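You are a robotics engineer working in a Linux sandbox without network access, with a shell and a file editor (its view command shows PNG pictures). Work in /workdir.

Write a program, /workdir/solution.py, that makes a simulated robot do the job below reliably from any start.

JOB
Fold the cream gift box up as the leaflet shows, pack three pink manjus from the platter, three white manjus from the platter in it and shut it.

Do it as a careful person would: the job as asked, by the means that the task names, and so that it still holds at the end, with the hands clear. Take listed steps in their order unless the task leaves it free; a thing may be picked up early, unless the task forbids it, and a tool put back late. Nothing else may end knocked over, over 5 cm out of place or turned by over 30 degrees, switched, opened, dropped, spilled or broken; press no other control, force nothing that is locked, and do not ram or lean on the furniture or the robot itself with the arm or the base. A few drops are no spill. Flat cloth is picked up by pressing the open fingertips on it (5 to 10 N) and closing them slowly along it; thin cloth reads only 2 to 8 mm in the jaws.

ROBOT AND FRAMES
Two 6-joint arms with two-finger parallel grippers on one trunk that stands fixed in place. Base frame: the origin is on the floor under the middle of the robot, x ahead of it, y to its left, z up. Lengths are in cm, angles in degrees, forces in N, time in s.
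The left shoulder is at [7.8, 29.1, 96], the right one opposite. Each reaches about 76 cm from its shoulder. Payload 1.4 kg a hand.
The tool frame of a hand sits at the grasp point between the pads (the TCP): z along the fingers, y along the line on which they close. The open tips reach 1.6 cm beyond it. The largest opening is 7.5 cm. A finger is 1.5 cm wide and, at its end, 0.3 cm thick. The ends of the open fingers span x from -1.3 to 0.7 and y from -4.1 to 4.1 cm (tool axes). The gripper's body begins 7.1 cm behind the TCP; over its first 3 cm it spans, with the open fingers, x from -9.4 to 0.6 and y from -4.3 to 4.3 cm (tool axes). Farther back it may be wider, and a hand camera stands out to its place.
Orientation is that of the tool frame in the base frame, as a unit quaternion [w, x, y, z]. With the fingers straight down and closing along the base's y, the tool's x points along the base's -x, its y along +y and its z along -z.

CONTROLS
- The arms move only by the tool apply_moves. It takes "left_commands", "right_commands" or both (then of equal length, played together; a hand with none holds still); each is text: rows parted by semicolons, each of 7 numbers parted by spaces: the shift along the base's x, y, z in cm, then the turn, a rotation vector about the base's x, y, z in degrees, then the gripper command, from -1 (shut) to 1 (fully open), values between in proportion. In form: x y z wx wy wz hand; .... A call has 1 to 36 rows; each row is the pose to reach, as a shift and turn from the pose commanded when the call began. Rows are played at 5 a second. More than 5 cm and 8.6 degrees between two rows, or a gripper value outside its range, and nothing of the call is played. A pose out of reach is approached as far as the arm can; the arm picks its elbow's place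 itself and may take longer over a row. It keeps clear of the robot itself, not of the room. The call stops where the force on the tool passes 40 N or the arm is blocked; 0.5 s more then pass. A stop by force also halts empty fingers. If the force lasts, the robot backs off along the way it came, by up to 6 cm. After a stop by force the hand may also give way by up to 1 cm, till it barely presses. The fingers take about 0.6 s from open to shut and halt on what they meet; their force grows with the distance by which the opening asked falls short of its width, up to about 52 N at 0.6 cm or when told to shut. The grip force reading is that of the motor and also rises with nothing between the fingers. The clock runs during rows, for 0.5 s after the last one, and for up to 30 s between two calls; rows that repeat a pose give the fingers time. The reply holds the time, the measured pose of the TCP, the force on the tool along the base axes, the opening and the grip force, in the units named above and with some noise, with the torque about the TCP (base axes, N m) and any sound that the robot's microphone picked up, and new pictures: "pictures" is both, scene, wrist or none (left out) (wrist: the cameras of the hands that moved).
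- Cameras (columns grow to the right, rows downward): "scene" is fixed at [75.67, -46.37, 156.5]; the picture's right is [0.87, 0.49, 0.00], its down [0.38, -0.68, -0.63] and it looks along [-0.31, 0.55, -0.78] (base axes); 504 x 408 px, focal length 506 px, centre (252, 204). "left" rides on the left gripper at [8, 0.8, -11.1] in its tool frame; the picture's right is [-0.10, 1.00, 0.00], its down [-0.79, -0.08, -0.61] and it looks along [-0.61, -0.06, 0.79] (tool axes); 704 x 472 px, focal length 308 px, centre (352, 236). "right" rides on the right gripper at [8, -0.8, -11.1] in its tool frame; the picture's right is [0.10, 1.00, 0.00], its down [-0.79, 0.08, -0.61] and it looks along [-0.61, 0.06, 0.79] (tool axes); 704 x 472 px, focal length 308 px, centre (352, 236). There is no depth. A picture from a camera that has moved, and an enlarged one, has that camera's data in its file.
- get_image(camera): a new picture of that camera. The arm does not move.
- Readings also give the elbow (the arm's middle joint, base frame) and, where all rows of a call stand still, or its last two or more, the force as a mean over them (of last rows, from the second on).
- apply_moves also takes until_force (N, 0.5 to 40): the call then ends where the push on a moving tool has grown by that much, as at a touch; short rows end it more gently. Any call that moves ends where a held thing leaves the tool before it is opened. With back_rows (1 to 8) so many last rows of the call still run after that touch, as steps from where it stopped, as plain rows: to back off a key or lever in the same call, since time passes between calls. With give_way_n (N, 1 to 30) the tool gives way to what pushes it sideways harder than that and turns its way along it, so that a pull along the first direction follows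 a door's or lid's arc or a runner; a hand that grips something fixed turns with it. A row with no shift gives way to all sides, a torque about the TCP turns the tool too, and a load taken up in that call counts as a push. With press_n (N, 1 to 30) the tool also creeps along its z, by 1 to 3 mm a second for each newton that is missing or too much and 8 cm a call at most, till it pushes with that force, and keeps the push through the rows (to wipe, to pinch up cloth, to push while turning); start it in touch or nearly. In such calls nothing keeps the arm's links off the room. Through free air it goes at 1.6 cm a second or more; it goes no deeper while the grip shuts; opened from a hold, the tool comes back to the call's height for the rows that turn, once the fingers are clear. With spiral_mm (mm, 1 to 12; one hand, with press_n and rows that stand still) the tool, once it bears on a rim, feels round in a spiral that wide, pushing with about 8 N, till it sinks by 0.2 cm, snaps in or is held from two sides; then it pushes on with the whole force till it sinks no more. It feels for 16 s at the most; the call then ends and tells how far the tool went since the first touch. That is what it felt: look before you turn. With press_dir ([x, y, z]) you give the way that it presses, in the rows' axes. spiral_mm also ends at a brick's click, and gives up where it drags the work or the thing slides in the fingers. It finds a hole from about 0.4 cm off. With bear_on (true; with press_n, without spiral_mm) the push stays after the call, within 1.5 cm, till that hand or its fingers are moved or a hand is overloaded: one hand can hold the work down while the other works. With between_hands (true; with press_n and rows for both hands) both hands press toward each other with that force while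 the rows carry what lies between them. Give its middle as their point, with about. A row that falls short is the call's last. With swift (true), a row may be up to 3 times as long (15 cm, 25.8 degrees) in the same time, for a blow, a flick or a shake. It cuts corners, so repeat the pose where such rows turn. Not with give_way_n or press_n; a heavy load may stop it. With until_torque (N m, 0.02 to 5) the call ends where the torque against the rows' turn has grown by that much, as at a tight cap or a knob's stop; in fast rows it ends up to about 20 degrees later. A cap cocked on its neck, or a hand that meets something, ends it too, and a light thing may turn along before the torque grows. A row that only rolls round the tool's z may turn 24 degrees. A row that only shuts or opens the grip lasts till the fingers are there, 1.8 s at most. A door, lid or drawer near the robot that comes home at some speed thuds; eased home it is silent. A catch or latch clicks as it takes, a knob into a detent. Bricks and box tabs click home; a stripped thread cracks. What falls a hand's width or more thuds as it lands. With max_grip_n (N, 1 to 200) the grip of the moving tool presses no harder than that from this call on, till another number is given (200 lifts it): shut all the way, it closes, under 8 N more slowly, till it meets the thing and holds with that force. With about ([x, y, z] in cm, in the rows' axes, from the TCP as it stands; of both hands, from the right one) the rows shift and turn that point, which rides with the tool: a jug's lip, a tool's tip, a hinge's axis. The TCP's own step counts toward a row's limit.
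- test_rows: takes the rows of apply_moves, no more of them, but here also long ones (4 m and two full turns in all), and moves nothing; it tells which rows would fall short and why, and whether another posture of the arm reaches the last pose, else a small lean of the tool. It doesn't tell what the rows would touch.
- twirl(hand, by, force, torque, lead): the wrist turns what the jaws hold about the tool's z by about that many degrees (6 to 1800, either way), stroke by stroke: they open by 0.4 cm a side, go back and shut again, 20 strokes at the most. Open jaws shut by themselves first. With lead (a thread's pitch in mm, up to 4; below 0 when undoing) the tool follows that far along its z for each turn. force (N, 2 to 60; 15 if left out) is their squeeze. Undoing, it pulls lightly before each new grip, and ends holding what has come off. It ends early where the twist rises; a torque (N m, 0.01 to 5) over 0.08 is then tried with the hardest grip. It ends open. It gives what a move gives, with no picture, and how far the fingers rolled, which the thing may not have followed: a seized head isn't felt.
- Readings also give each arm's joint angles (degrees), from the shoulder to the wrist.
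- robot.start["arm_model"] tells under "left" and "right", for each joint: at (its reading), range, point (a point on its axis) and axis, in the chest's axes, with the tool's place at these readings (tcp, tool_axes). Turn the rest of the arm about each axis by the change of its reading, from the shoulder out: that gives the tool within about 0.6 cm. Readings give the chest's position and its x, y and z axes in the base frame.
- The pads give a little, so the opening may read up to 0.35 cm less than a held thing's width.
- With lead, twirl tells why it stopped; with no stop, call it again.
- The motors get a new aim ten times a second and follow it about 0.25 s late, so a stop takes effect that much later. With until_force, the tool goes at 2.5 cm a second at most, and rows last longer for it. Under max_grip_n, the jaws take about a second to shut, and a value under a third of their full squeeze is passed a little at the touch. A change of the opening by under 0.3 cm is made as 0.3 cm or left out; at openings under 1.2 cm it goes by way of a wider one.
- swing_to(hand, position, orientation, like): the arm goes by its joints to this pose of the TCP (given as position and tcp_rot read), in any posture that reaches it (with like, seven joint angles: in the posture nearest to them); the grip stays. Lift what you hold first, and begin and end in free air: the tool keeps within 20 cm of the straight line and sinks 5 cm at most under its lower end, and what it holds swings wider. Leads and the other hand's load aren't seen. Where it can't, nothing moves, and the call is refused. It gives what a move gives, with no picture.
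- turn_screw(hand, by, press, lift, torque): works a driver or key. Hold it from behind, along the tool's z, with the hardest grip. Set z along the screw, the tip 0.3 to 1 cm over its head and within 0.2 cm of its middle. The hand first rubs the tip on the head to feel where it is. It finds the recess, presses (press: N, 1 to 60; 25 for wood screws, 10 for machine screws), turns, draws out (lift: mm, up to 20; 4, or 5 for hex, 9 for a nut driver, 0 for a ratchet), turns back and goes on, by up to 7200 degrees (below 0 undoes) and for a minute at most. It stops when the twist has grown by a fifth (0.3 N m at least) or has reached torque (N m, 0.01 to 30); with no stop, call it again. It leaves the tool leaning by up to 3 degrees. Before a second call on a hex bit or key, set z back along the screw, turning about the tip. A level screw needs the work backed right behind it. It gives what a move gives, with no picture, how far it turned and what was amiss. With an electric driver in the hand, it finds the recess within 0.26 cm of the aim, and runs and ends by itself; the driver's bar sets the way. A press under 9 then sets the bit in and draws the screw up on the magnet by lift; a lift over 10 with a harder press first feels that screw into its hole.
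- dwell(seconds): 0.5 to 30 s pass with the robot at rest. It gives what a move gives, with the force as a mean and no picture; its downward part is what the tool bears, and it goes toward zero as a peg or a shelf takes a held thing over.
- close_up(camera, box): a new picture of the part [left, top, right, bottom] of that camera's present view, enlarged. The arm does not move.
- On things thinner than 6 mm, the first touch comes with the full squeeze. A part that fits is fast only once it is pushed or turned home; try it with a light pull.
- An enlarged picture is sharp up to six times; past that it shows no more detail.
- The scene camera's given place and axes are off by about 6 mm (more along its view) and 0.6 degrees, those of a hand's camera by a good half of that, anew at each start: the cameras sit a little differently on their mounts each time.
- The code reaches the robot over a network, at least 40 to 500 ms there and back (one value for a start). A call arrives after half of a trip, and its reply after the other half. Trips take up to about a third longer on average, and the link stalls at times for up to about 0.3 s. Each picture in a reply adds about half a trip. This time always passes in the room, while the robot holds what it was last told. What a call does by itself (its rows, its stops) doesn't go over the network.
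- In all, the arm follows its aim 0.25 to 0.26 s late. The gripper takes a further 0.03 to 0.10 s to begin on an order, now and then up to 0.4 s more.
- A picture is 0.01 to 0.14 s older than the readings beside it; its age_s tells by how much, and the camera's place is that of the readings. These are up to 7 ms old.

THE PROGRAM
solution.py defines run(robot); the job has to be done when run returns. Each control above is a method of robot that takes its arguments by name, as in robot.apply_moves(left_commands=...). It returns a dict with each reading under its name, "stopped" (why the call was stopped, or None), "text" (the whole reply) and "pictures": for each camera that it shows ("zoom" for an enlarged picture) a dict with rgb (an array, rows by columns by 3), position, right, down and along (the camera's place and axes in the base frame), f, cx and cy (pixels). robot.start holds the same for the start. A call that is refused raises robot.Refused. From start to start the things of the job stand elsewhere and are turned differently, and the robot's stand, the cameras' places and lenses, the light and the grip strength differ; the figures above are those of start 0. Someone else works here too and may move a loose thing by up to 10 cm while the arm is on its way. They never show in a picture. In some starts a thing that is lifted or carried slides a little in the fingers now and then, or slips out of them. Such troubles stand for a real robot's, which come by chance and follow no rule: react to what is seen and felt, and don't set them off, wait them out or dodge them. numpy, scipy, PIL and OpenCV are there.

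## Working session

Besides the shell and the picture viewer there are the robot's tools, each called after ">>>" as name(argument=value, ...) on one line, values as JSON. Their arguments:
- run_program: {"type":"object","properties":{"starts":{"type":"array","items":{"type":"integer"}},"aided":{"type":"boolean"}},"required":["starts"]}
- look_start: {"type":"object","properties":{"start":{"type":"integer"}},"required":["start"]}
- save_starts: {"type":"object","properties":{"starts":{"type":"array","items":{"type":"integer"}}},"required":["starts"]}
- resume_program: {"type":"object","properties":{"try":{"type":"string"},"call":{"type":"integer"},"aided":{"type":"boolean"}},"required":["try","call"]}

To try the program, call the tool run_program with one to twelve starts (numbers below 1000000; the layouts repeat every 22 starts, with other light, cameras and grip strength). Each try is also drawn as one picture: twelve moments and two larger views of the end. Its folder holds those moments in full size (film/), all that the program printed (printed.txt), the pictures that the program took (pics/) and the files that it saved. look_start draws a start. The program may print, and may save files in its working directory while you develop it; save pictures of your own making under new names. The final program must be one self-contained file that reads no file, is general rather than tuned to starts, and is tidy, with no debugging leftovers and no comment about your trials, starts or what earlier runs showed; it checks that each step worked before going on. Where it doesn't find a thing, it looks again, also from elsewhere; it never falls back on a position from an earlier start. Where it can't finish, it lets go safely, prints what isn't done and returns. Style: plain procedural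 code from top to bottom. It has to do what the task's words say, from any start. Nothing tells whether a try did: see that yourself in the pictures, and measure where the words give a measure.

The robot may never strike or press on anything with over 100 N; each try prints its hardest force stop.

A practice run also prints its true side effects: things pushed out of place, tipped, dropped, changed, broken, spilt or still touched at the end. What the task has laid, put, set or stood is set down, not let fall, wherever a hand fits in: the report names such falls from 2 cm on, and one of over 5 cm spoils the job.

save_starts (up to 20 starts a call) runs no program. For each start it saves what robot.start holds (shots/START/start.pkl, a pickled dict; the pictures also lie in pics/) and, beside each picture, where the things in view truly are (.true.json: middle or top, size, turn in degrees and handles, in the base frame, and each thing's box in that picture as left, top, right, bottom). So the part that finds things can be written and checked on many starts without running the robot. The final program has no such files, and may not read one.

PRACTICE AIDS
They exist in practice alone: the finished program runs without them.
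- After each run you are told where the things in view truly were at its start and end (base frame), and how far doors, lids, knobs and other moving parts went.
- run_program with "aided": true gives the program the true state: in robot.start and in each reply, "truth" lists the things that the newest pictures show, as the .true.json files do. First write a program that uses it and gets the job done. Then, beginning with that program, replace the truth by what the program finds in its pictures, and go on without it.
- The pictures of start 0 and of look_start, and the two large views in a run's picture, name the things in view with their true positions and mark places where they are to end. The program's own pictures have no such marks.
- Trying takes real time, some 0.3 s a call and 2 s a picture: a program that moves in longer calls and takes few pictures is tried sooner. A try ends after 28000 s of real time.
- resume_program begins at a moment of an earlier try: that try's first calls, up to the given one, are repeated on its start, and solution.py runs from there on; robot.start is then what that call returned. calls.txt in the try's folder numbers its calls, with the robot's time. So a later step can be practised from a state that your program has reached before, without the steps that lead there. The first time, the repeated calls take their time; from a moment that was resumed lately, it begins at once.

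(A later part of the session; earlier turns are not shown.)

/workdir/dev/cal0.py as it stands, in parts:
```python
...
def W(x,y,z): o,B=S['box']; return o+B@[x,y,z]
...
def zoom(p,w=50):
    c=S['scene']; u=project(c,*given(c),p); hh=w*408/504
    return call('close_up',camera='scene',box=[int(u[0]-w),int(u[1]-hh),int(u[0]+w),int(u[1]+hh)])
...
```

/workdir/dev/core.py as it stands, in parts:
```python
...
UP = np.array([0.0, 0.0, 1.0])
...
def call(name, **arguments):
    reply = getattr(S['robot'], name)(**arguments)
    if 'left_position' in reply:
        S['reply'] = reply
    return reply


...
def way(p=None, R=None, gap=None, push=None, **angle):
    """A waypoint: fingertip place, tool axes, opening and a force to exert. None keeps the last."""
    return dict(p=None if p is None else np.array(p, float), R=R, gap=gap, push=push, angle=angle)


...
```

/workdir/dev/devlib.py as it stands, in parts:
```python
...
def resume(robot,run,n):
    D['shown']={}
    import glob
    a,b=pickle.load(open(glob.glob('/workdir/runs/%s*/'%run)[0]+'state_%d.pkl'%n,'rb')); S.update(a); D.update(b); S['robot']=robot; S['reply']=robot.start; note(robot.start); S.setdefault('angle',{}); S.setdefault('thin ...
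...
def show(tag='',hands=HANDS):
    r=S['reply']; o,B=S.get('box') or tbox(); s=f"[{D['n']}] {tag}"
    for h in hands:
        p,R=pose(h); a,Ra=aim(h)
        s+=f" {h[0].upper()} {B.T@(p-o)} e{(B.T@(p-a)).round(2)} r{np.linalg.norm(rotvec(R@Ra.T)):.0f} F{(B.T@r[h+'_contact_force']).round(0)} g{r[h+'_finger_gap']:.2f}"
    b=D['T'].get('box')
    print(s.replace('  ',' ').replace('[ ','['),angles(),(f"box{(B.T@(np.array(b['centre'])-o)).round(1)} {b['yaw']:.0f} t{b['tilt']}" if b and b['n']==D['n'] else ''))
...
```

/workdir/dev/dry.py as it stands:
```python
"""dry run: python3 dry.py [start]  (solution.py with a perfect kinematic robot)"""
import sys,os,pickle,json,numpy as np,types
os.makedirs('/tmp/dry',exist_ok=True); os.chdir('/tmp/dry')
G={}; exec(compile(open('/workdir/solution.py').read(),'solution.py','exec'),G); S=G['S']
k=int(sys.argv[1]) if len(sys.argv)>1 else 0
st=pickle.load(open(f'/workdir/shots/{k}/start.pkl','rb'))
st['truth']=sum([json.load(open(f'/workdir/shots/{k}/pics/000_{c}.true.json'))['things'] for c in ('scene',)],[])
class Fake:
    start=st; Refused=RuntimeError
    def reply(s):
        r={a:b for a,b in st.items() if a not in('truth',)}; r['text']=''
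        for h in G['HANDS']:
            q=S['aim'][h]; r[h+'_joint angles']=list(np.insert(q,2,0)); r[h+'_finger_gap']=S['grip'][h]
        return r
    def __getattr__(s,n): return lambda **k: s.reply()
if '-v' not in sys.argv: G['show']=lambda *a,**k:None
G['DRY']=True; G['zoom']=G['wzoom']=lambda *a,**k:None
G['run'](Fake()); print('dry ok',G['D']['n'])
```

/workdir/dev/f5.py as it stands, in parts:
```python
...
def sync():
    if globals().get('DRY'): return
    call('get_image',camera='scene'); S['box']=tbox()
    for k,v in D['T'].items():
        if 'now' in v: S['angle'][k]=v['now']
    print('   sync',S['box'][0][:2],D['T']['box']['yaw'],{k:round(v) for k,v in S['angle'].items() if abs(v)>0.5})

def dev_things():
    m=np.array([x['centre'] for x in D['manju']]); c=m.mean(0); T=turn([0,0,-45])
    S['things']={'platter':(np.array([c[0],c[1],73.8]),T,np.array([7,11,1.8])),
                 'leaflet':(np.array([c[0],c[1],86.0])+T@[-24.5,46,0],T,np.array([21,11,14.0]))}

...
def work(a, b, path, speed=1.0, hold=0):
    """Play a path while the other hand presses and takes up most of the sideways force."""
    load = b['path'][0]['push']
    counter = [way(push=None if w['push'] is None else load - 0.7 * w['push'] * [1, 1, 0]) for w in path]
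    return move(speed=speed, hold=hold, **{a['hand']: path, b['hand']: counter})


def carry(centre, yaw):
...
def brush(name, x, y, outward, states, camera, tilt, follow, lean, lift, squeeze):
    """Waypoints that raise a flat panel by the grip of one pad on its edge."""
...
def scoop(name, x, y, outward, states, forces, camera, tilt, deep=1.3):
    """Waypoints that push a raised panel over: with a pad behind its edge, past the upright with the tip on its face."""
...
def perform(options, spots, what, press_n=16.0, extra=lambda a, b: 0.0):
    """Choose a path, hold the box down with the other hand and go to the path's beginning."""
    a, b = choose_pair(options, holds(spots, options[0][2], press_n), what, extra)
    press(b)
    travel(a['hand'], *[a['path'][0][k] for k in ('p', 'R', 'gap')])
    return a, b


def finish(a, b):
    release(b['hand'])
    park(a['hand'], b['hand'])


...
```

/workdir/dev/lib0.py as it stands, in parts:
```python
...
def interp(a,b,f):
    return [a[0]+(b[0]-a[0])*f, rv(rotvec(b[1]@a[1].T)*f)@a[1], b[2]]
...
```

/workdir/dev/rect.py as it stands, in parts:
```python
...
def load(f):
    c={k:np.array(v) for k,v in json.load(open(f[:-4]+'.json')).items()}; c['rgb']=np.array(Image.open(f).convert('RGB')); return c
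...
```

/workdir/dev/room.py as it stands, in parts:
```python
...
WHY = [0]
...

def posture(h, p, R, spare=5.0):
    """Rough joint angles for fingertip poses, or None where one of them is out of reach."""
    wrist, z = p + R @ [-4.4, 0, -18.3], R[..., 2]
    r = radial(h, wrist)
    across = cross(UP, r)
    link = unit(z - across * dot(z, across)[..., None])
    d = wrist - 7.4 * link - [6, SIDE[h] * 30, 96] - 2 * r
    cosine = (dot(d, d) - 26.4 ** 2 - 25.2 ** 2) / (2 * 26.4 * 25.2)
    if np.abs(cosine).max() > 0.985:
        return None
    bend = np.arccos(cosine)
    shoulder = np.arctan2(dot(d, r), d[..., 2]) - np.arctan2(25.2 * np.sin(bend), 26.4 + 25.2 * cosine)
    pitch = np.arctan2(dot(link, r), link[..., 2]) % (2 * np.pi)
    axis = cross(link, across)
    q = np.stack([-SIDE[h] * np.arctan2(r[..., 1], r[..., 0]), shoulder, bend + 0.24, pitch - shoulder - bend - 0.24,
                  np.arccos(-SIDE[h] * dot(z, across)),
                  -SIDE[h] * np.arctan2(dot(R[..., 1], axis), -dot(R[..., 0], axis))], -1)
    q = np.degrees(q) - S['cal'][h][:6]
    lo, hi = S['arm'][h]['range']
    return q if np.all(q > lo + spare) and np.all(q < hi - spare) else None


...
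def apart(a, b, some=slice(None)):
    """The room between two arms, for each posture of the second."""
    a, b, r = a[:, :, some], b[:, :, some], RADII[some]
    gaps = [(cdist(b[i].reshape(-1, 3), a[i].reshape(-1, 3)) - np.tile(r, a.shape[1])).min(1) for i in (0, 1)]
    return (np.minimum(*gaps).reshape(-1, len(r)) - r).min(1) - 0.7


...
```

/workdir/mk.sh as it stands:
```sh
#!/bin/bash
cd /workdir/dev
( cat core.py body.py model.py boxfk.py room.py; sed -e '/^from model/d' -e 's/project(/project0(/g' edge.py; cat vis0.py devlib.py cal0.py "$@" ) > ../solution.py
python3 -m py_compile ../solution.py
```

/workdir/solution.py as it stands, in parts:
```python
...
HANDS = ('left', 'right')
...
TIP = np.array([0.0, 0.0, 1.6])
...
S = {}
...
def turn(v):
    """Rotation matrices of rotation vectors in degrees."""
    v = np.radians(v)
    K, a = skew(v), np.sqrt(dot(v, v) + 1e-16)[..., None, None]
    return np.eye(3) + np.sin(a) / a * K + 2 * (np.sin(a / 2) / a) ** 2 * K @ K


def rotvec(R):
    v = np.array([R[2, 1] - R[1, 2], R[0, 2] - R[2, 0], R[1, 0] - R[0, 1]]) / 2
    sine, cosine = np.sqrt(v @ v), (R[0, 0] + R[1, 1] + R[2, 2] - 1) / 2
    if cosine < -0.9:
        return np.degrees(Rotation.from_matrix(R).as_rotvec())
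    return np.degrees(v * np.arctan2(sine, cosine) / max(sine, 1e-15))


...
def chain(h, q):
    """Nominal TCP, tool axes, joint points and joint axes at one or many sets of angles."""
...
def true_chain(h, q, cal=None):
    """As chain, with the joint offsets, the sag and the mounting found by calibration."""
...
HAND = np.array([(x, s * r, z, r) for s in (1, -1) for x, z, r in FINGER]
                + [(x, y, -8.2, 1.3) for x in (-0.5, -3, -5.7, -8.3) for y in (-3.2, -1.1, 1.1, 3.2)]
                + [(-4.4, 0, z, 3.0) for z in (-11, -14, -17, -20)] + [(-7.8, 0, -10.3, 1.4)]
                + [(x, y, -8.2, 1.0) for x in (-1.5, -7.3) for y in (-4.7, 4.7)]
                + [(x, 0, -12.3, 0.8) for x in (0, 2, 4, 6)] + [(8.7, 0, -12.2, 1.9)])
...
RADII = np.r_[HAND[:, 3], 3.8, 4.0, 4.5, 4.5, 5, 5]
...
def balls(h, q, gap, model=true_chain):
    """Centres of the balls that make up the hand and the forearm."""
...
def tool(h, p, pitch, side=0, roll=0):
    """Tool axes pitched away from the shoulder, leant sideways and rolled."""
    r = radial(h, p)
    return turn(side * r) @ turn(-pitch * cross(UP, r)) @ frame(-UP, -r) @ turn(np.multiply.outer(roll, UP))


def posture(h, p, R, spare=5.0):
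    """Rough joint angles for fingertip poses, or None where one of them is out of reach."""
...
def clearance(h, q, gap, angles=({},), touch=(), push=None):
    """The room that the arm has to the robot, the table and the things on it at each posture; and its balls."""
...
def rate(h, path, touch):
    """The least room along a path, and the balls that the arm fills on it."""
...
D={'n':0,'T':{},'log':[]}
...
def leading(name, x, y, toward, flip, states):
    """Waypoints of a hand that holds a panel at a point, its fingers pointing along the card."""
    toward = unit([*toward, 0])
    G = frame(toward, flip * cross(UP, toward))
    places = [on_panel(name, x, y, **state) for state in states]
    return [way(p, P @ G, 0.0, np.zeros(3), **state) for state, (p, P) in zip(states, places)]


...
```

View /workdir/view/a.png

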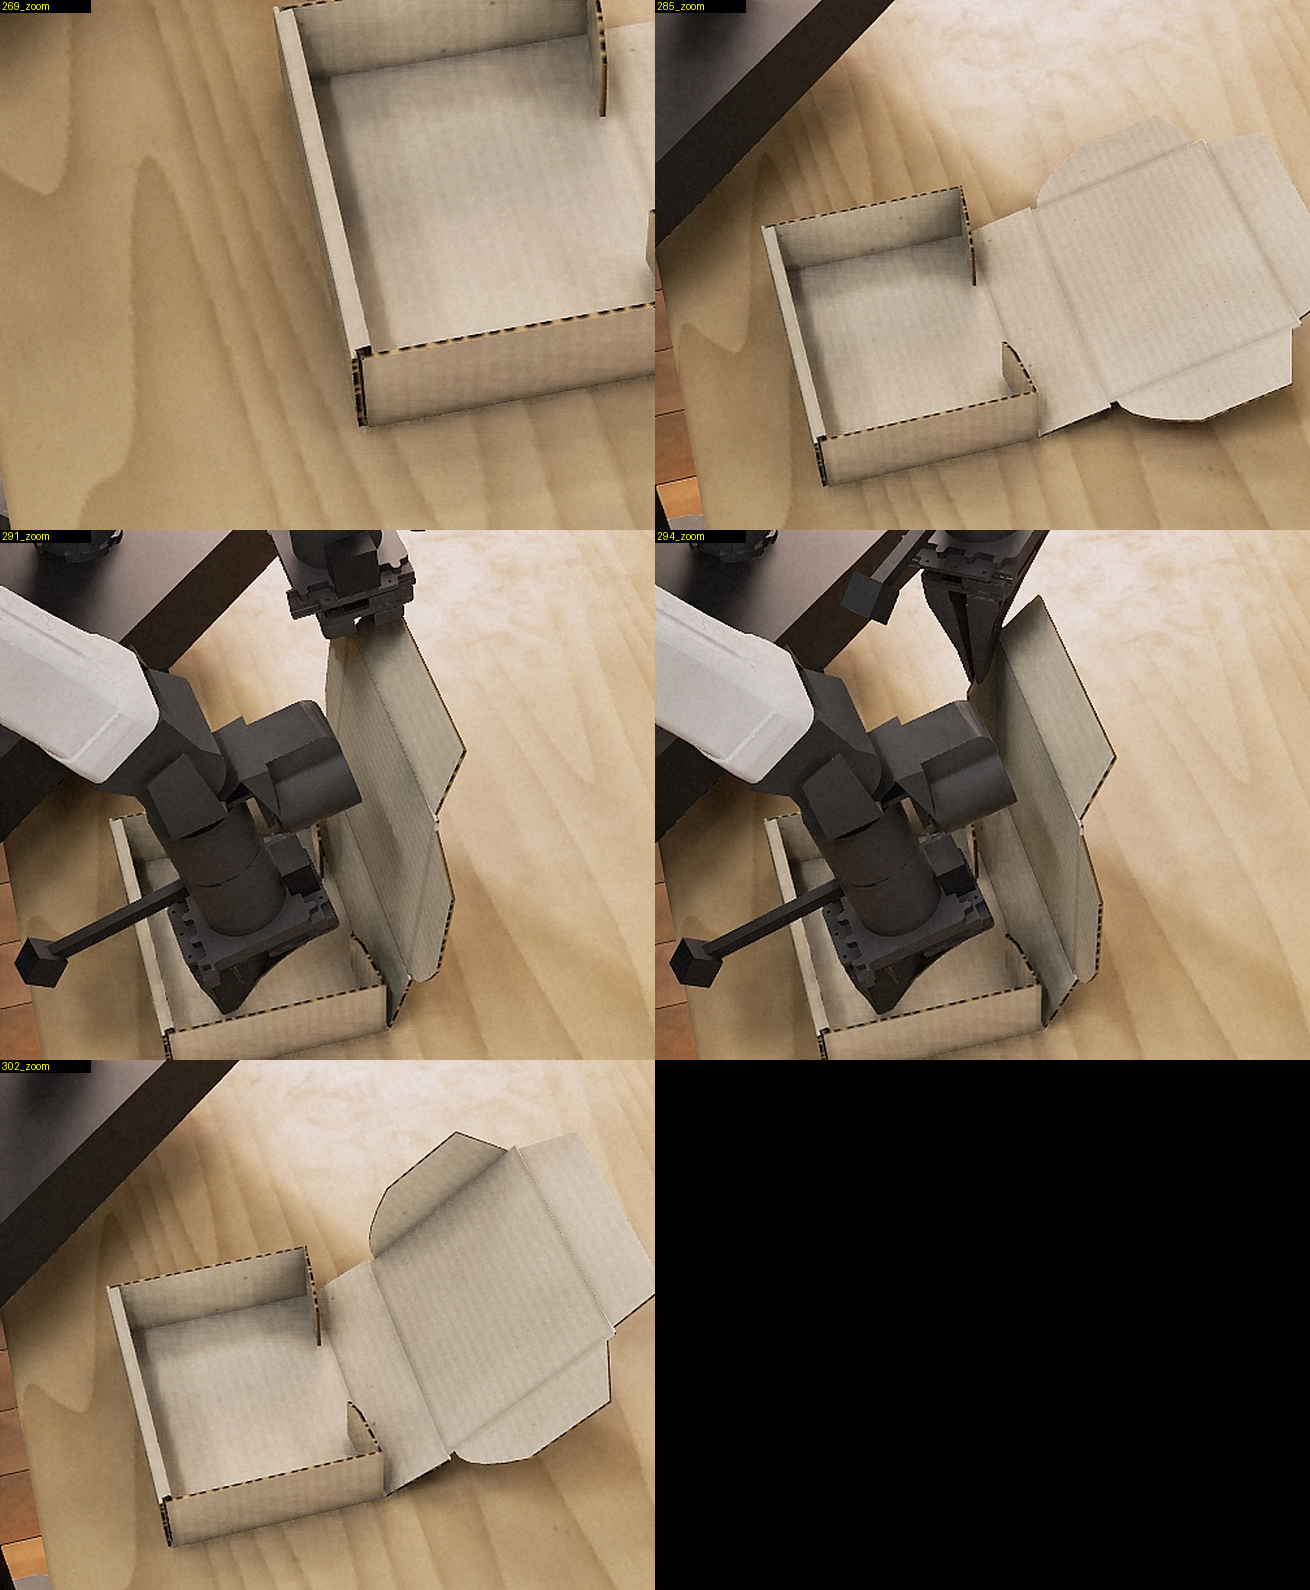

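```bash
cd /workdir; cat > dev/an10.py <<'E'
import sys,os,pickle,numpy as np,time
os.makedirs('/tmp/dry',exist_ok=True); os.chdir('/tmp/dry')
exec(compile(open('/workdir/solution.py').read(),'solution.py','exec'))
a,b=pickle.load(open('/workdir/runs/044_start0/state_235.pkl','rb')); S.update(a); D.update(b)
S['things']={}
S['angle'].update(bw=28,l=10,lf=0,llw=0,rlw=0)
def wing_options(name,last):
    sx=1 if name=='rlw' else -1; options=[]
    for h, lid, slant, flip in product(HANDS, (-10,5, 20, 35,50), (-0.6,-0.3,0, 0.4, 0.6, 0.9), (-1, 1)):
        upright = dict(bw=76, l=lid)
        states = [{**upright, name: a} for a in np.linspace(0, last, 7)]
        held = leading(name, sx * 12.6, 23.2, (-sx * slant, -1), flip, states)
        options.append((0,h,held,(name,),(h[0],lid,slant,flip)))
    return options
for yaw in (-45,-60,-75,-90,-105):
  for v in (24,30,36):
    for u in (8,13,18):
        S['box']=np.array([(u+v)/2**.5,(v-u)/2**.5,72]),turn([0,0,yaw]); s=f'{yaw} u{u} v{v}'
        for name in ('llw','rlw'):
            ok=[(round(r,1),o[4]) for o in wing_options(name,148) for r in [rate(o[1],o[2],o[3])[0]] if r>0.2]
            s+=f' | {name} {len(ok):2d} '+' '.join(f'{h}{l}/{sl}/{f}' for r,(h,l,sl,f) in sorted(ok,reverse=True)[:3]).ljust(36)
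        print(s)
E
cd dev; time OMP_NUM_THREADS=1 python3 an10.py
```

```text
-45 u8 v24 | llw  0                                      | rlw  0                                     
-45 u13 v24 | llw  0                                      | rlw  0                                     
-45 u18 v24 | llw  0                                      | rlw  0                                     
-45 u8 v30 | llw  0                                      | rlw  0                                     
-45 u13 v30 | llw  0                                      | rlw  0                                     
-45 u18 v30 | llw  0                                      | rlw  0                                     
-45 u8 v36 | llw  0                                      | rlw  1 r50/0.9/1                           
-45 u13 v36 | llw  0                                      | rlw  0                                     
-45 u18 v36 | llw  0                                      | rlw  0                                     
-60 u8 v24 | llw  0                                      | rlw  0                                     
-60 u13 v24 | llw  0                                      | rlw  0                                     
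-60 u18 v24 | llw  0                                      | rlw  0                                     
-60 u8 v30 | llw  0                                      | rlw  0                                     
-60 u13 v30 | llw  0                                      | rlw  0                                     
-60 u18 v30 | llw  0                                      | rlw  0                                     
-60 u8 v36 | llw  0                                      | rlw  0                                     
-60 u13 v36 | llw  0                                      | rlw  0                                     
-60 u18 v36 | llw  0                                      | rlw  0                                     
-75 u8 v24 | llw  0                                      | rlw  0                                     
-75 u13 v24 | llw  0                                      | rlw  0                                     
-75 u18 v24 | llw  0                                      | rlw  0                                     
-75 u8 v30 | llw  0                                      | rlw  0                                     
-75 u13 v30 | llw  0                                      | rlw  0                                     
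-75 u18 v30 | llw  0                                      | rlw  0                                     
-75 u8 v36 | llw  0                                      | rlw  0                                     
-75 u13 v36 | llw  0                                      | rlw  0                                     
-75 u18 v36 | llw  0                                      | rlw  0                                     
-90 u8 v24 | llw  0                                      | rlw  0                                     
-90 u13 v24 | llw  0                                      | rlw  0                                     
-90 u18 v24 | llw  0                                      | rlw  0                                     
-90 u8 v30 | llw  0                                      | rlw  0                                     
-90 u13 v30 | llw  0                                      | rlw  0                                     
-90 u18 v30 | llw  0                                      | rlw  0                                     
-90 u8 v36 | llw  0                                      | rlw  0                                     
-90 u13 v36 | llw  0                                      | rlw  0                                     
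-90 u18 v36 | llw  0                                      | rlw  0                                     
-105 u8 v24 | llw  0                                      | rlw  0                                     
-105 u13 v24 | llw  0                                      | rlw  0                                     
-105 u18 v24 | llw  0                                      | rlw  0                                     
-105 u8 v30 | llw  0                                      | rlw  0                                     
-105 u13 v30 | llw  0                                      | rlw  0                                     
-105 u18 v30 | llw  0                                      | rlw  0                                     
-105 u8 v36 | llw  0                                      | rlw  0                                     
-105 u13 v36 | llw  0                                      | rlw  0                                     
-105 u18 v36 | llw  0                                      | rlw  0                                     
real	0m28.643s
user	0m26.949s
sys	0m0.163s
```

```bash
cd /workdir; python3 - <<'E'
s=open('dev/an10.py').read()
s=s[:s.index('for yaw in')]+'''
for (u,v,yaw) in ((16,30,-45),(14,28,-90),(18,24,-65)):
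  S['box']=np.array([(u+v)/2**.5,(v-u)/2**.5,72]),turn([0,0,yaw]); print(u,v,yaw)
  for name in ('llw','rlw'):
    out=[]
    for o in wing_options(name,140):
        r=rate(o[1],o[2],o[3])[0]
        if r>-50: out.append(f"{o[4][0]}{o[4][1]}/{o[4][2]}/{o[4][3]}:{WHY[0][1]}{r:.1f}")
    print(' ',name,*out)
print(S['arm']['left']['range'])
'''
open('dev/an11.py','w').write(s)
E
cd dev; time OMP_NUM_THREADS=1 python3 an11.py
```

```text
16 30 -45
  llw l-10/0/-1:lf-1.2 l-10/0.4/-1:lf-1.2 l-10/0.6/-1:lf-0.7 l-10/0.9/-1:lf-0.7 l5/-0.3/-1:lf-1.3 l5/0/-1:lf-1.2 l5/0.4/-1:lf-1.2 l20/-0.6/-1:lf-2.1 l20/-0.3/-1:lf-1.3 l20/0/-1:lf-1.2 l35/-0.6/-1:lf-2.2 l35/-0.3/-1:lf-1.3 l50/-0.6/-1:lf-2.4 r35/0/-1:lf-1.2 r50/-0.3/-1:lf-1.3 r50/0/-1:lf-1.2
  rlw r35/0/1:lf-1.2 r35/0.4/1:lf-0.8 r35/0.6/1:lf-0.0 r35/0.9/1:lf0.9 r50/-0.6/1:lf-2.5 r50/-0.3/1:lf-1.2 r50/0/1:lf-1.2 r50/0.4/1:lf-0.8 r50/0.6/1:lf0.0 r50/0.9/1:lf1.0
14 28 -90
  llw l5/0/-1:lf-1.2 l5/0.4/-1:lf-1.2 l5/0.6/-1:lf-1.1 l5/0.9/-1:lf-1.1 l20/-0.3/-1:lf-1.2 l20/0/-1:lf-1.2 l20/0.4/-1:lf-1.2 l20/0.6/-1:lf-1.2 l20/0.9/-1:lf-1.2 l35/-0.6/-1:lf-1.8 l35/-0.3/-1:lf-1.3 l35/0/-1:lf-1.2 l35/0.4/-1:lf-1.2 l35/0.6/-1:robot-1.2 l50/-0.6/-1:lf-2.0 l50/-0.3/-1:lf-1.3 l50/0/-1:lf-1.2
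  rlw r20/0/1:lf-1.2 r20/0.4/1:lf-1.1 r20/0.6/1:lf-0.3 r35/-0.3/1:lf-1.3 r35/0/1:lf-1.2 r50/-0.6/1:lf-2.6 r50/-0.3/1:lf-1.2 r50/0/1:lf-1.2
18 24 -65
  llw l-10/0/-1:lf-1.2 l-10/0.4/-1:lf-1.1 l-10/0.6/-1:lf-0.9 l5/-0.3/-1:lf-1.2 l5/0/-1:lf-1.2 l5/0.4/-1:lf-1.2 l5/0.6/-1:lf-1.1 l20/-0.6/-1:lf-1.8 l20/-0.3/-1:lf-1.2 l20/0/-1:lf-1.2 l35/-0.6/-1:lf-1.9 l35/-0.3/-1:lf-1.3 l35/0/-1:lf-1.2 l50/-0.6/-1:lf-2.5 l50/-0.3/-1:lf-1.3
  rlw r20/0/1:lf-1.2 r20/0.4/1:lf-1.0 r20/0.6/1:lf-0.2 r20/0.9/1:lf0.8 r35/-0.3/1:lf-1.2 r35/0/1:lf-1.2 r35/0.4/1:lf-1.0 r35/0.6/1:lf-0.1 r35/0.9/1:robot0.4 r50/-0.6/1:lf-2.6 r50/-0.3/1:lf-1.2 r50/0/1:lf-1.2 r50/0.4/1:robot-1.4 r50/0.6/1:robot-1.4
[[-148.  -88.    2.  -88.    2. -118.]
 [ 173.  118.  175.   88.  178.  118.]]
real	0m2.231s
user	0m2.149s
sys	0m0.043s
```

```bash
cd /workdir
cat > dev/f7.py <<'E'

# edge points, outward direction, places to hold, what else may be touched, angle to reach and force there
FOLDS = {'llw': ([(-13.95, y) for y in (19, 21, 23)], (-1, 0), list(product((2, 4.5, 7), (14.5, 17, 19.5))), (), 165, 8),
         'rlw': ([(13.95, y) for y in (19, 21, 23)], (1, 0), list(product((-2, -4.5, -7), (14.5, 17, 19.5))), (), 165, 8),
         'lf': ([(x, 31.35) for x in (-5, -2.5, 0, 2.5, 5)], (0, 1), list(product((-5, -2.5, 0, 2.5, 5), (14, 16))), (), 168, 10)}


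def fold(name):
    points, outward, spots, touch, last, force = FOLDS[name]
    now = S['angle'].get(name, 0)
    first = max(now, 12)
    angles = np.linspace(first, last, int(last - first) // 9)
    forces = np.interp(angles, [first, first + 60, last - 35, last], [1.5, 3.5, 5, force])
    options = []
    for h, point, camera, tilt in product(HANDS, points, (-1, 1), (0, -0.1, 0.1, -0.2, 0.2)):
        path = scoop(name, *point, outward, [{name: a} for a in angles], forces, camera, tilt, 1.2)
        if now < 8:
            path = brush(name, *point, outward, [{name: a} for a in range(5, 36, 5)], camera, tilt, 0.5, 0, 3.0, 11.0) + path[1:]
        options.append((abs(tilt) * 10, h, path, ('table', name) + touch))
    a, b = perform(options, [(x, y, 0) for x, y in spots], 'fold the ' + name, 16.0, in_line)
    h, path = a['hand'], a['path']
    if now < 8:
        work(a, b, path[1:4], 0.6); show('in', [h])
        work(a, b, path[4:11], 1.5); show('up', [h])
        call('dwell', seconds=2)
        work(a, b, path[11:12]); show('off', [h])
        path = path[12:]
    work(a, b, path[1:10]); show('half', [h])
    work(a, b, path[10:], hold=1); show('over', [h])
    call('dwell', seconds=8)
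    back = [dict(w, push=np.zeros(3)) for w in path[-2:len(path) // 3:-1]]
    work(a, b, back + [way(back[-1]['p'] + 3.5 * UP)]); show('back', [h])
    S['angle'][name] = 0.6 * last
    finish(a, b)
E
cat > dev/e18.py <<'E'
def run(robot):
    resume(robot,'043',221); dev_things(); sync()
    carry((26.5,13),-45); sync()
    for n in ('llw','rlw','lf'): fold(n); sync()
    zoom(W(0, 12, 3), 110)
E
./mk.sh f5.py f6.py f7.py e18.py; cd dev; time OMP_NUM_THREADS=1 python3 dry.py
```

```text
 > carry l c0.0 rbe2.3 p[10. 3. 7.] z[ 0. 0. -1.] x[0. 1. 0.] 
 > fold the llw l c0.0 robot4.9 p[-12. 19.  3.] z[ 0.1 0. -1. ] x[-0. -1. 0.] r c0.7 rbe2.3 p[ 4. 19. 0.] z[-0.1 0.6 -0.8] x[-0.6 -0.7 -0.4] apart 1.5
 > fold the rlw l c0.0 rlw7.2 p[12. 19. 3.] z[-0.1 -0. -1. ] x[-0. -1. 0.] r c0.8 base0.8 p[-7. 17. 0.] z[-0.2 0.7 -0.7] x[ 0.2 -0.7 -0.7] apart 0.5
 > fold the lf l c0.0 leaflet1.8 p[-3. 29. 3.] z[-0. -0.1 -1. ] x[-1. -0. 0.] r c0.7 lbe0.8 p[-3. 14. 0.] z[-0.2 0.5 -0.8] x[ 0.8 -0.3 -0.4] apart 1.0
dry ok 268
real	0m8.226s
user	0m7.175s
sys	0m0.250s
```

>>> resume_program(try="043_start0", call=221, aided=true)

```text
start 0: the program crashed; ended at 800 s after 27 calls; force stops 0; side effects: bun box lid is still touched; bun box right dust is still touched; picture: runs/045_start0/film.png
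truly, at the start (base frame, cm): cream gift box middle [40.8, 15.8, 72.1], turned -46.0 degrees; pink manju middle [63.1, 0.9, 74.2], turned -45.0 degrees; cream gift box inside top [40.9, 16.0, 72.3], turned -46.0 degrees; pink manju middle [57.6, -4.6, 74.2], turned -45.0 degrees; pink manju middle [52.1, -10.1, 74.2], turned -45.0 degrees; white manju middle [57.8, -15.8, 74.2], turned -45.0 degrees; white manju middle [63.3, -10.2, 74.2], turned -45.0 degrees; white manju middle [68.8, -4.7, 74.2], turned -45.0 degrees; cream gift box left front ear middle [24.6, 17.9, 72.1], turned to -0.0 degrees (shut 90.0, open 0.0); cream gift box front wall middle [33.4, 8.8, 72.1], turned to -0.0 degrees (shut 90.0, open 0.0); cream gift box wall top middle [31.3, 6.8, 72.1], turned to -0.0 degrees (shut 90.0, open 0.0); cream gift box left side middle [32.0, 25.0, 72.1], turned to 0.0 degrees (shut 90.0, open 0.0); cream gift box inner wall middle [29.3, 4.8, 72.1], turned to -0.0 degrees (shut 90.0, open 0.0); cream gift box right front ear middle [42.2, -0.4, 72.1], turned to -0.0 degrees (shut 90.0, open 0.0); cream gift box left back ear middle [39.3, 32.1, 72.1], turned to 0.0 degrees (shut 90.0, open 0.0); cream gift box back wall middle [48.2, 22.9, 72.1], turned to -0.0 degrees (shut 90.0, open 0.0)
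truly, at the end (base frame, cm): cream gift box middle [27.0, 13.3, 72.2], turned -44.0 degrees; pink manju middle [63.1, 0.9, 74.2], turned -45.0 degrees; cream gift box inside top [27.1, 13.4, 72.3], turned -44.0 degrees; pink manju middle [57.6, -4.6, 74.2], turned -45.0 degrees; pink manju middle [52.1, -10.1, 74.2], turned -45.0 degrees; white manju middle [57.8, -15.8, 74.2], turned -45.0 degrees; white manju middle [63.3, -10.2, 74.2], turned -45.0 degrees; white manju middle [68.8, -4.7, 74.2], turned -45.0 degrees; cream gift box right lid wing middle [49.4, 19.6, 72.7], turned to 16.1 degrees (shut 90.0, open 0.0); cream gift box left lid wing middle [34.5, 34.2, 74.0], turned to 102.9 degrees (shut 90.0, open 0.0); cream gift box lid middle [40.9, 27.5, 72.1], turned to 0.1 degrees (shut 90.0, open 0.0); cream gift box left back ear middle [26.6, 23.4, 74.8], turned to 97.1 degrees (shut 90.0, open 0.0); cream gift box back wall middle [34.1, 20.6, 72.1], turned to -0.0 degrees (shut 90.0, open 0.0); cream gift box right back ear middle [37.1, 13.1, 74.7], turned to 97.8 degrees (shut 90.0, open 0.0); cream gift box lid flap middle [47.4, 34.1, 72.2], turned to 0.0 degrees (shut 90.0, open 0.0); cream gift box left side middle [19.7, 20.4, 74.7], turned to 88.8 degrees (shut 90.0, open 0.0)
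truly, parts that move: cream gift box left front ear turns from 90 (shut) to 0 (open) degrees: -0 at the start, -0 to -0 on the way, -0 at the end; cream gift box front wall turns from 90 (shut) to 0 (open) degrees: -0 at the start, -0 to 89.6 on the way, 89.6 at the end; cream gift box wall top turns from 90 (shut) to 0 (open) degrees: -0 at the start, -0 to 78.7 on the way, 78.7 at the end; cream gift box left side turns from 90 (shut) to 0 (open) degrees: 0 at the start, 0 to 88.8 on the way, 88.8 at the end; cream gift box inner wall turns from 90 (shut) to 0 (open) degrees: -0 at the start, -0 to 100.3 on the way, 100.3 at the end; cream gift box right front ear turns from 90 (shut) to 0 (open) degrees: -0 at the start, -0 to 89.6 on the way, 89.6 at the end; cream gift box left back ear turns from 90 (shut) to 0 (open) degrees: 0 at the start, 0 to 97.1 on the way, 97.1 at the end; cream gift box back wall turns from 90 (shut) to 0 (open) degrees: -0 at the start, -0.5 to -0 on the way, -0 at the end
 -45.0 {'ls': 89, 'lfe': 90, 'rfe': 90, 'lbe': 97, 'iw': 100, 'rs': 90, 'fw': 90, 'wt': 79, 'rbe': 98}
 > fold the llw l c0.0 robot5.2 p[-12. 19.  3.] z[ 0.1 -0. -1. ] x[-0. -1. 0.] r c0.9 rbe1.3 p[ 4. 20. 0.] z[-0.1 0.7 -0.7] x[-0.6 -0.6 -0.5] apart 2.5
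[232] in L [-10.33 18.49  0.2 ] e[0.38 -0.51 -0.01] r2 F[-14. -3.  3.] g6.62  box[0.  0.  0.2] -45 t0
[233] up L [-10.07 18.52  1.02] e[0.05 -0.48 -0.63] r1 F[-13. -2.  2.] g6.62 llw=26 box[0.  0.  0.2] -45 t0
[235] off L [-11.51 18.99  1.9 ] e[0.11 -0.01 0.25] r1 F[1. 2. -2.] g6.51 llw=10 box[0.  0.  0.2] -45 t0
[236] half L [-9.02 19.24 3.33] e[-1.42 0.24 -0.02] r3 F[-9. 0. 2.] g6.58 llw=52 box[0.  0.  0.2] -45 t0
[237] over L [-3.71 19.05 0.6 ] e[-0.06 0.05 -0.66] r2 F[-2. -0. 7.] g6.51 llw=172 box[0.  0.  0.2] -45 t0
[239] back L [-8.78 18.9  6.55] e[0.19 -0.1  0.06] r1 F[1. 0. -1.] g6.51 llw=103 box[0.  0.  0.2] -45 t0
   sync [26.8 13.3] -45.0 {'ls': 89, 'lfe': 90, 'rfe': 90, 'lbe': 97, 'llw': 103, 'iw': 100, 'rs': 90, 'fw': 90, 'wt': 79, 'rbe': 98}
 > fold the rlw l c0.0 rlw7.2 p[12. 19. 3.] z[-0.1 -0. -1. ] x[-0. -1. 0.] r c0.8 base0.8 p[-7. 17. 0.] z[-0.2 0.7 -0.7] x[ 0.2 -0.7 -0.7] apart 0.5
[247] in L [10.04 18.72 0.05] e[-0.67 -0.28 -0.18] r2 F[9. -2. -0.] g6.62  box[0.  0.  0.2] -45 t0
   # 248 left hand out of reach, approached as far as the arm can: row 8 (row 8: the arm would meet the other arm; short by 0.5 cm and 3.0 degrees)
Traceback (most recent call last):
  File "solution.py", line 1079, in run
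    for n in ('llw','rlw','lf'): fold(n); sync()
                                 ~~~~^^^
  File "solution.py", line 1065, in fold
    work(a, b, path[4:11], 1.5); show('up', [h])
    ~~~~^^^^^^^^^^^^^^^^^^^^^^^
  File "solution.py", line 730, in work
    return move(speed=speed, hold=hold, **{a['hand']: path, b['hand']: counter})
  File "solution.py", line 240, in move
    play(plan({h: w if isinstance(w, list) else [w] for h, w in paths.items()}, speed, spin), hold, **(options or {}))
    ~~~~^^^^^^^^^^^^^^^^^^^^^^^^^^^^^^^^^^^^^^^^^^^^^^^^^^^^^^^^^^^^^^^^^^^^^^^^^^^^^^^^^^^^^^^^^^^^^^^^^^^^^^^^^^^^^^
  File "solution.py", line 236, in play
    raise Trouble('the move ended early: %s' % (reply['stopped'] or 'out of reach'))
<run_path>.Trouble: the move ended early: out of reach
```

```bash
cd /workdir; cat > dev/an12.py <<'E'
import sys,os,pickle,numpy as np,time,glob
os.makedirs('/tmp/dry',exist_ok=True); os.chdir('/tmp/dry')
exec(compile(open('/workdir/solution.py').read(),'solution.py','exec'))
for n in sys.argv[2:]:
    a,b=pickle.load(open(glob.glob('/workdir/runs/%s*/'%sys.argv[1])[0]+'state_%s.pkl'%n,'rb')); S.update(a); D.update(b)
    for tag,src,model in (('sent',S['sent'],chain),('meas',D['meas'],true_chain)):
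        A,Bb=[balls(h,src[h],S['grip'][h],model) for h in HANDS]
        d=cdist(A,Bb)-RADII-RADII[:,None]
        print(n,tag,[(int(i),int(j),round(d[i,j],1)) for i,j in zip(*np.unravel_index(np.argsort(d,None)[:4],d.shape))])
print(len(HAND),HAND[42:])
E
cd dev; python3 an12.py 045 247 248
```

```text
247 sent [(59, 61, np.float64(1.9)), (7, 60, np.float64(3.6)), (59, 60, np.float64(3.8)), (10, 60, np.float64(3.8))]
247 meas [(10, 53, np.float64(7.0)), (10, 51, np.float64(7.2)), (64, 60, np.float64(7.5)), (33, 53, np.float64(7.7))]
248 sent [(59, 61, np.float64(-0.2)), (59, 60, np.float64(1.7)), (59, 49, np.float64(2.1)), (58, 60, np.float64(2.7))]
248 meas [(33, 53, np.float64(5.7)), (10, 53, np.float64(5.8)), (10, 51, np.float64(6.1)), (10, 38, np.float64(6.6))]
60 [[ -8.3  -3.2  -8.2   1.3]
 [ -8.3  -1.1  -8.2   1.3]
 [ -8.3   1.1  -8.2   1.3]
 [ -8.3   3.2  -8.2   1.3]
 [ -4.4   0.  -11.    3. ]
 [ -4.4   0.  -14.    3. ]
 [ -4.4   0.  -17.    3. ]
 [ -4.4   0.  -20.    3. ]
 [ -7.8   0.  -10.3   1.4]
 [ -1.5  -4.7  -8.2   1. ]
 [ -1.5   4.7  -8.2   1. ]
 [ -7.3  -4.7  -8.2   1. ]
 [ -7.3   4.7  -8.2   1. ]
 [  0.    0.  -12.3   0.8]
 [  2.    0.  -12.3   0.8]
 [  4.    0.  -12.3   0.8]
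 [  6.    0.  -12.3   0.8]
 [  8.7   0.  -12.2   1.9]]
```

View /workdir/runs/045_start0/film.png

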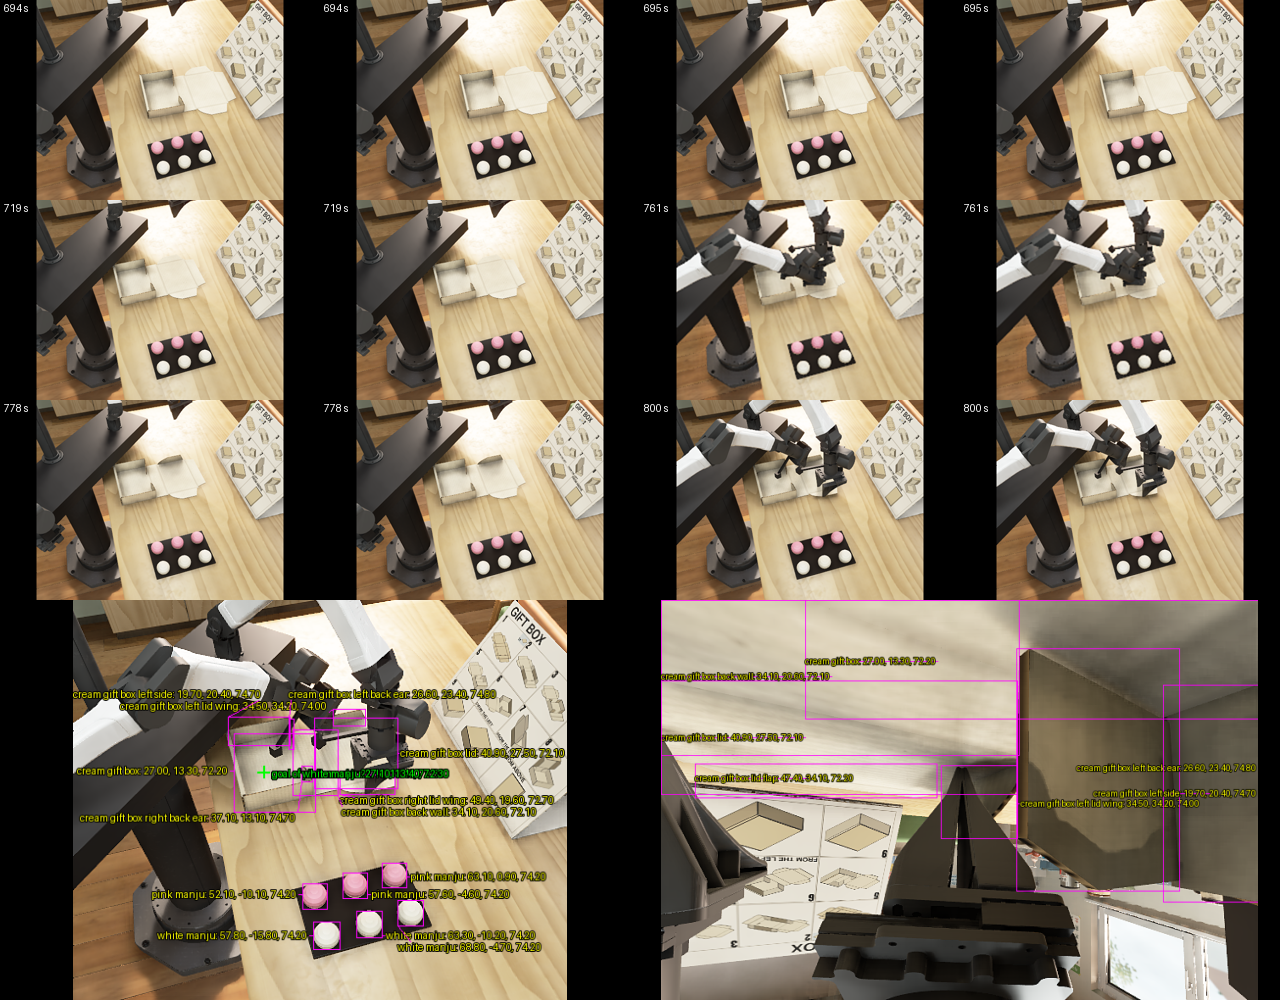

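```bash
cd /workdir; cat > dev/an13.py <<'E'
import sys,os,pickle,numpy as np,time,glob
os.makedirs('/tmp/dry',exist_ok=True); os.chdir('/tmp/dry')
exec(compile(open('/workdir/solution.py').read(),'solution.py','exec'))
a,b=pickle.load(open('/workdir/runs/045_start0/state_247.pkl','rb')); S.update(a); D.update(b)
rng=np.random.default_rng(0)
for h in HANDS:
    E=[]
    for i in range(400):
        p=np.array([rng.uniform(25,55),rng.uniform(-10,35),rng.uniform(72,85)]); R=tool(h,p,rng.uniform(-10,45),rng.uniform(-30,30),rng.uniform(-90,90))
        q=posture(h,p,R)
        if q is None: continue
        T,O=true_chain(h,q)[:2]; E.append(np.r_[T+O@TIP-p,rotvec(O@R.T)])
    E=np.array(E); print(h,len(E),E.mean(0),E.std(0),np.abs(E).max(0)); print(S['cal'][h])
t=time.time()
P=np.array([p]*20); RR=np.array([R]*20); q=np.array([S['aim'][h]]*20)
for f in (lambda:posture(h,P,RR),lambda:true_chain(h,q),lambda:chain(h,q),lambda:balls(h,q,np.zeros(20)),lambda:clearance(h,q,np.zeros(20),[{}]*20,(),np.zeros((20,3)))):
    t=time.time()
    for i in range(100): f()
    print((time.time()-t)*10,'ms')
E
cd dev; OMP_NUM_THREADS=1 python3 an13.py
```

```text
left 359 [ 1.57  0.14 -0.17  0.24 -0.16  0.1 ] [0.1  0.12 0.1  0.3  0.21 0.03] [1.84 0.45 0.47 0.93 0.66 0.18]
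[-0.91 -0.19  0.55  3.13 -1.54  1.64 -0.    0.06  0.03  0.46  0.52 -0.   -0.14 -0.98  0.1   1.87  0.04  0.33 -0.16 -0.01  0.12  0.08 -0.11 -0.03 -0.11 -0.35  0.33]
right 223 [-0.15 -0.62 -0.52 -1.26 -0.37  0.05] [0.09 0.11 0.29 0.25 0.19 0.05] [0.35 0.96 1.32 1.82 0.74 0.16]
[-0.45 -0.02 -0.42 -0.96 -2.26 -0.51  0.    0.05  0.02  0.52  0.66  0.   -0.48 -1.1   0.04  0.19 -0.38  0.01 -0.04 -0.06  0.02  0.13  0.06 -0.07  0.17 -0.   -0.32]
0.0766301155090332 ms
0.19714832305908203 ms
0.0692439079284668 ms
0.24824142456054688 ms
2.210204601287842 ms
```

```bash
cd /workdir; python3 - <<'E'
s=open('dev/room.py').read()
s=s.replace('''def posture(h, p, R, spare=5.0):
    """Rough joint angles for fingertip poses, or None where one of them is out of reach."""
''','''def rough_posture(h, p, R):
    """Joint angles for fingertip poses by the arm's plain geometry, or None where it is too short."""
''')
s=s.replace('''    q = np.degrees(q) - S['cal'][h][:6]
    lo, hi = S['arm'][h]['range']
    return q if np.all(q > lo + spare) and np.all(q < hi - spare) else None
''','''    return np.degrees(q) - S['cal'][h][:6]


def posture(h, p, R, spare=5.0):
    """Joint angles for fingertip poses, or None where one of them is out of reach."""
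    lo, hi = S['arm'][h]['range']
    q = rough_posture(h, p, R)
    if q is None or np.any(q < lo - 5) or np.any(q > hi + 5):
        return None
    T, O = true_chain(h, q)[:2]
    q = rough_posture(h, 2 * p - T - O @ TIP, R @ O.swapaxes(-1, -2) @ R)
    return q if q is not None and np.all(q > lo + spare) and np.all(q < hi - spare) else None
''')
s=s.replace('''    return (np.minimum(*gaps).reshape(-1, len(r)) - r).min(1) - 0.7''','''    return (np.minimum(gaps[0] - 0.7, gaps[1] - 1.5).reshape(-1, len(r)) - r).min(1)''')
open('dev/room.py','w').write(s)
E
cat > dev/e18.py <<'E'
def run(robot):
    resume(robot,'045',242); dev_things(); sync()
    for n in ('rlw','lf'): fold(n); sync()
    zoom(W(0, 12, 3), 110)
E
sed -n 238,245p runs/045_start0/calls.txt;  ./mk.sh f5.py f6.py f7.py e18.py; cd dev; python3 an13.py | grep -v '^\['; python3 -c "
import pickle
for n in (241,242,243,244): print(n,pickle.load(open('../runs/045_start0/state_%d.pkl'%n,'rb'))[1]['name'])"; time OMP_NUM_THREADS=1 python3 dry.py
```

```text
238 761.0 s dwell
239 765.4 s apply_moves
240 768.4 s apply_moves
241 771.1 s apply_moves
242 777.3 s apply_moves
243 777.6 s get_image
244 786.4 s apply_moves
245 789.8 s apply_moves
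left 355 [ 0.01 -0.   -0.    0.01 -0.03  0.  ] [0.   0.   0.01 0.01 0.   0.  ] [0.02 0.01 0.02 0.02 0.05 0.01]
right 220 [-0.01  0.   -0.02 -0.01  0.01 -0.  ] [0.   0.01 0.01 0.   0.   0.  ] [0.02 0.03 0.04 0.02 0.01 0.01]
0.3748011589050293 ms
0.1946115493774414 ms
0.06829977035522461 ms
0.259246826171875 ms
2.3567962646484375 ms
241 apply_moves
242 apply_moves
243 get_image
244 apply_moves
 > fold the rlw l c0.0 rlw7.2 p[12. 19. 3.] z[-0.1 -0. -1. ] x[-0. -1. 0.] r c1.1 llw0.2 p[-7. 17. 0.] z[-0.1 0.7 -0.7] x[ 0.4 -0.6 -0.7] apart -0.0
 > fold the lf l c0.0 leaflet2.4 p[-2. 29. 3.] z[-0. -0.1 -1. ] x[-1. -0. 0.] r c0.9 rs0.6 p[-2. 14. 0.] z[-0.2 0.7 -0.7] x[ 0.8 -0.3 -0.5] apart 0.4
dry ok 270
real	0m6.498s
user	0m5.644s
sys	0m0.348s
```

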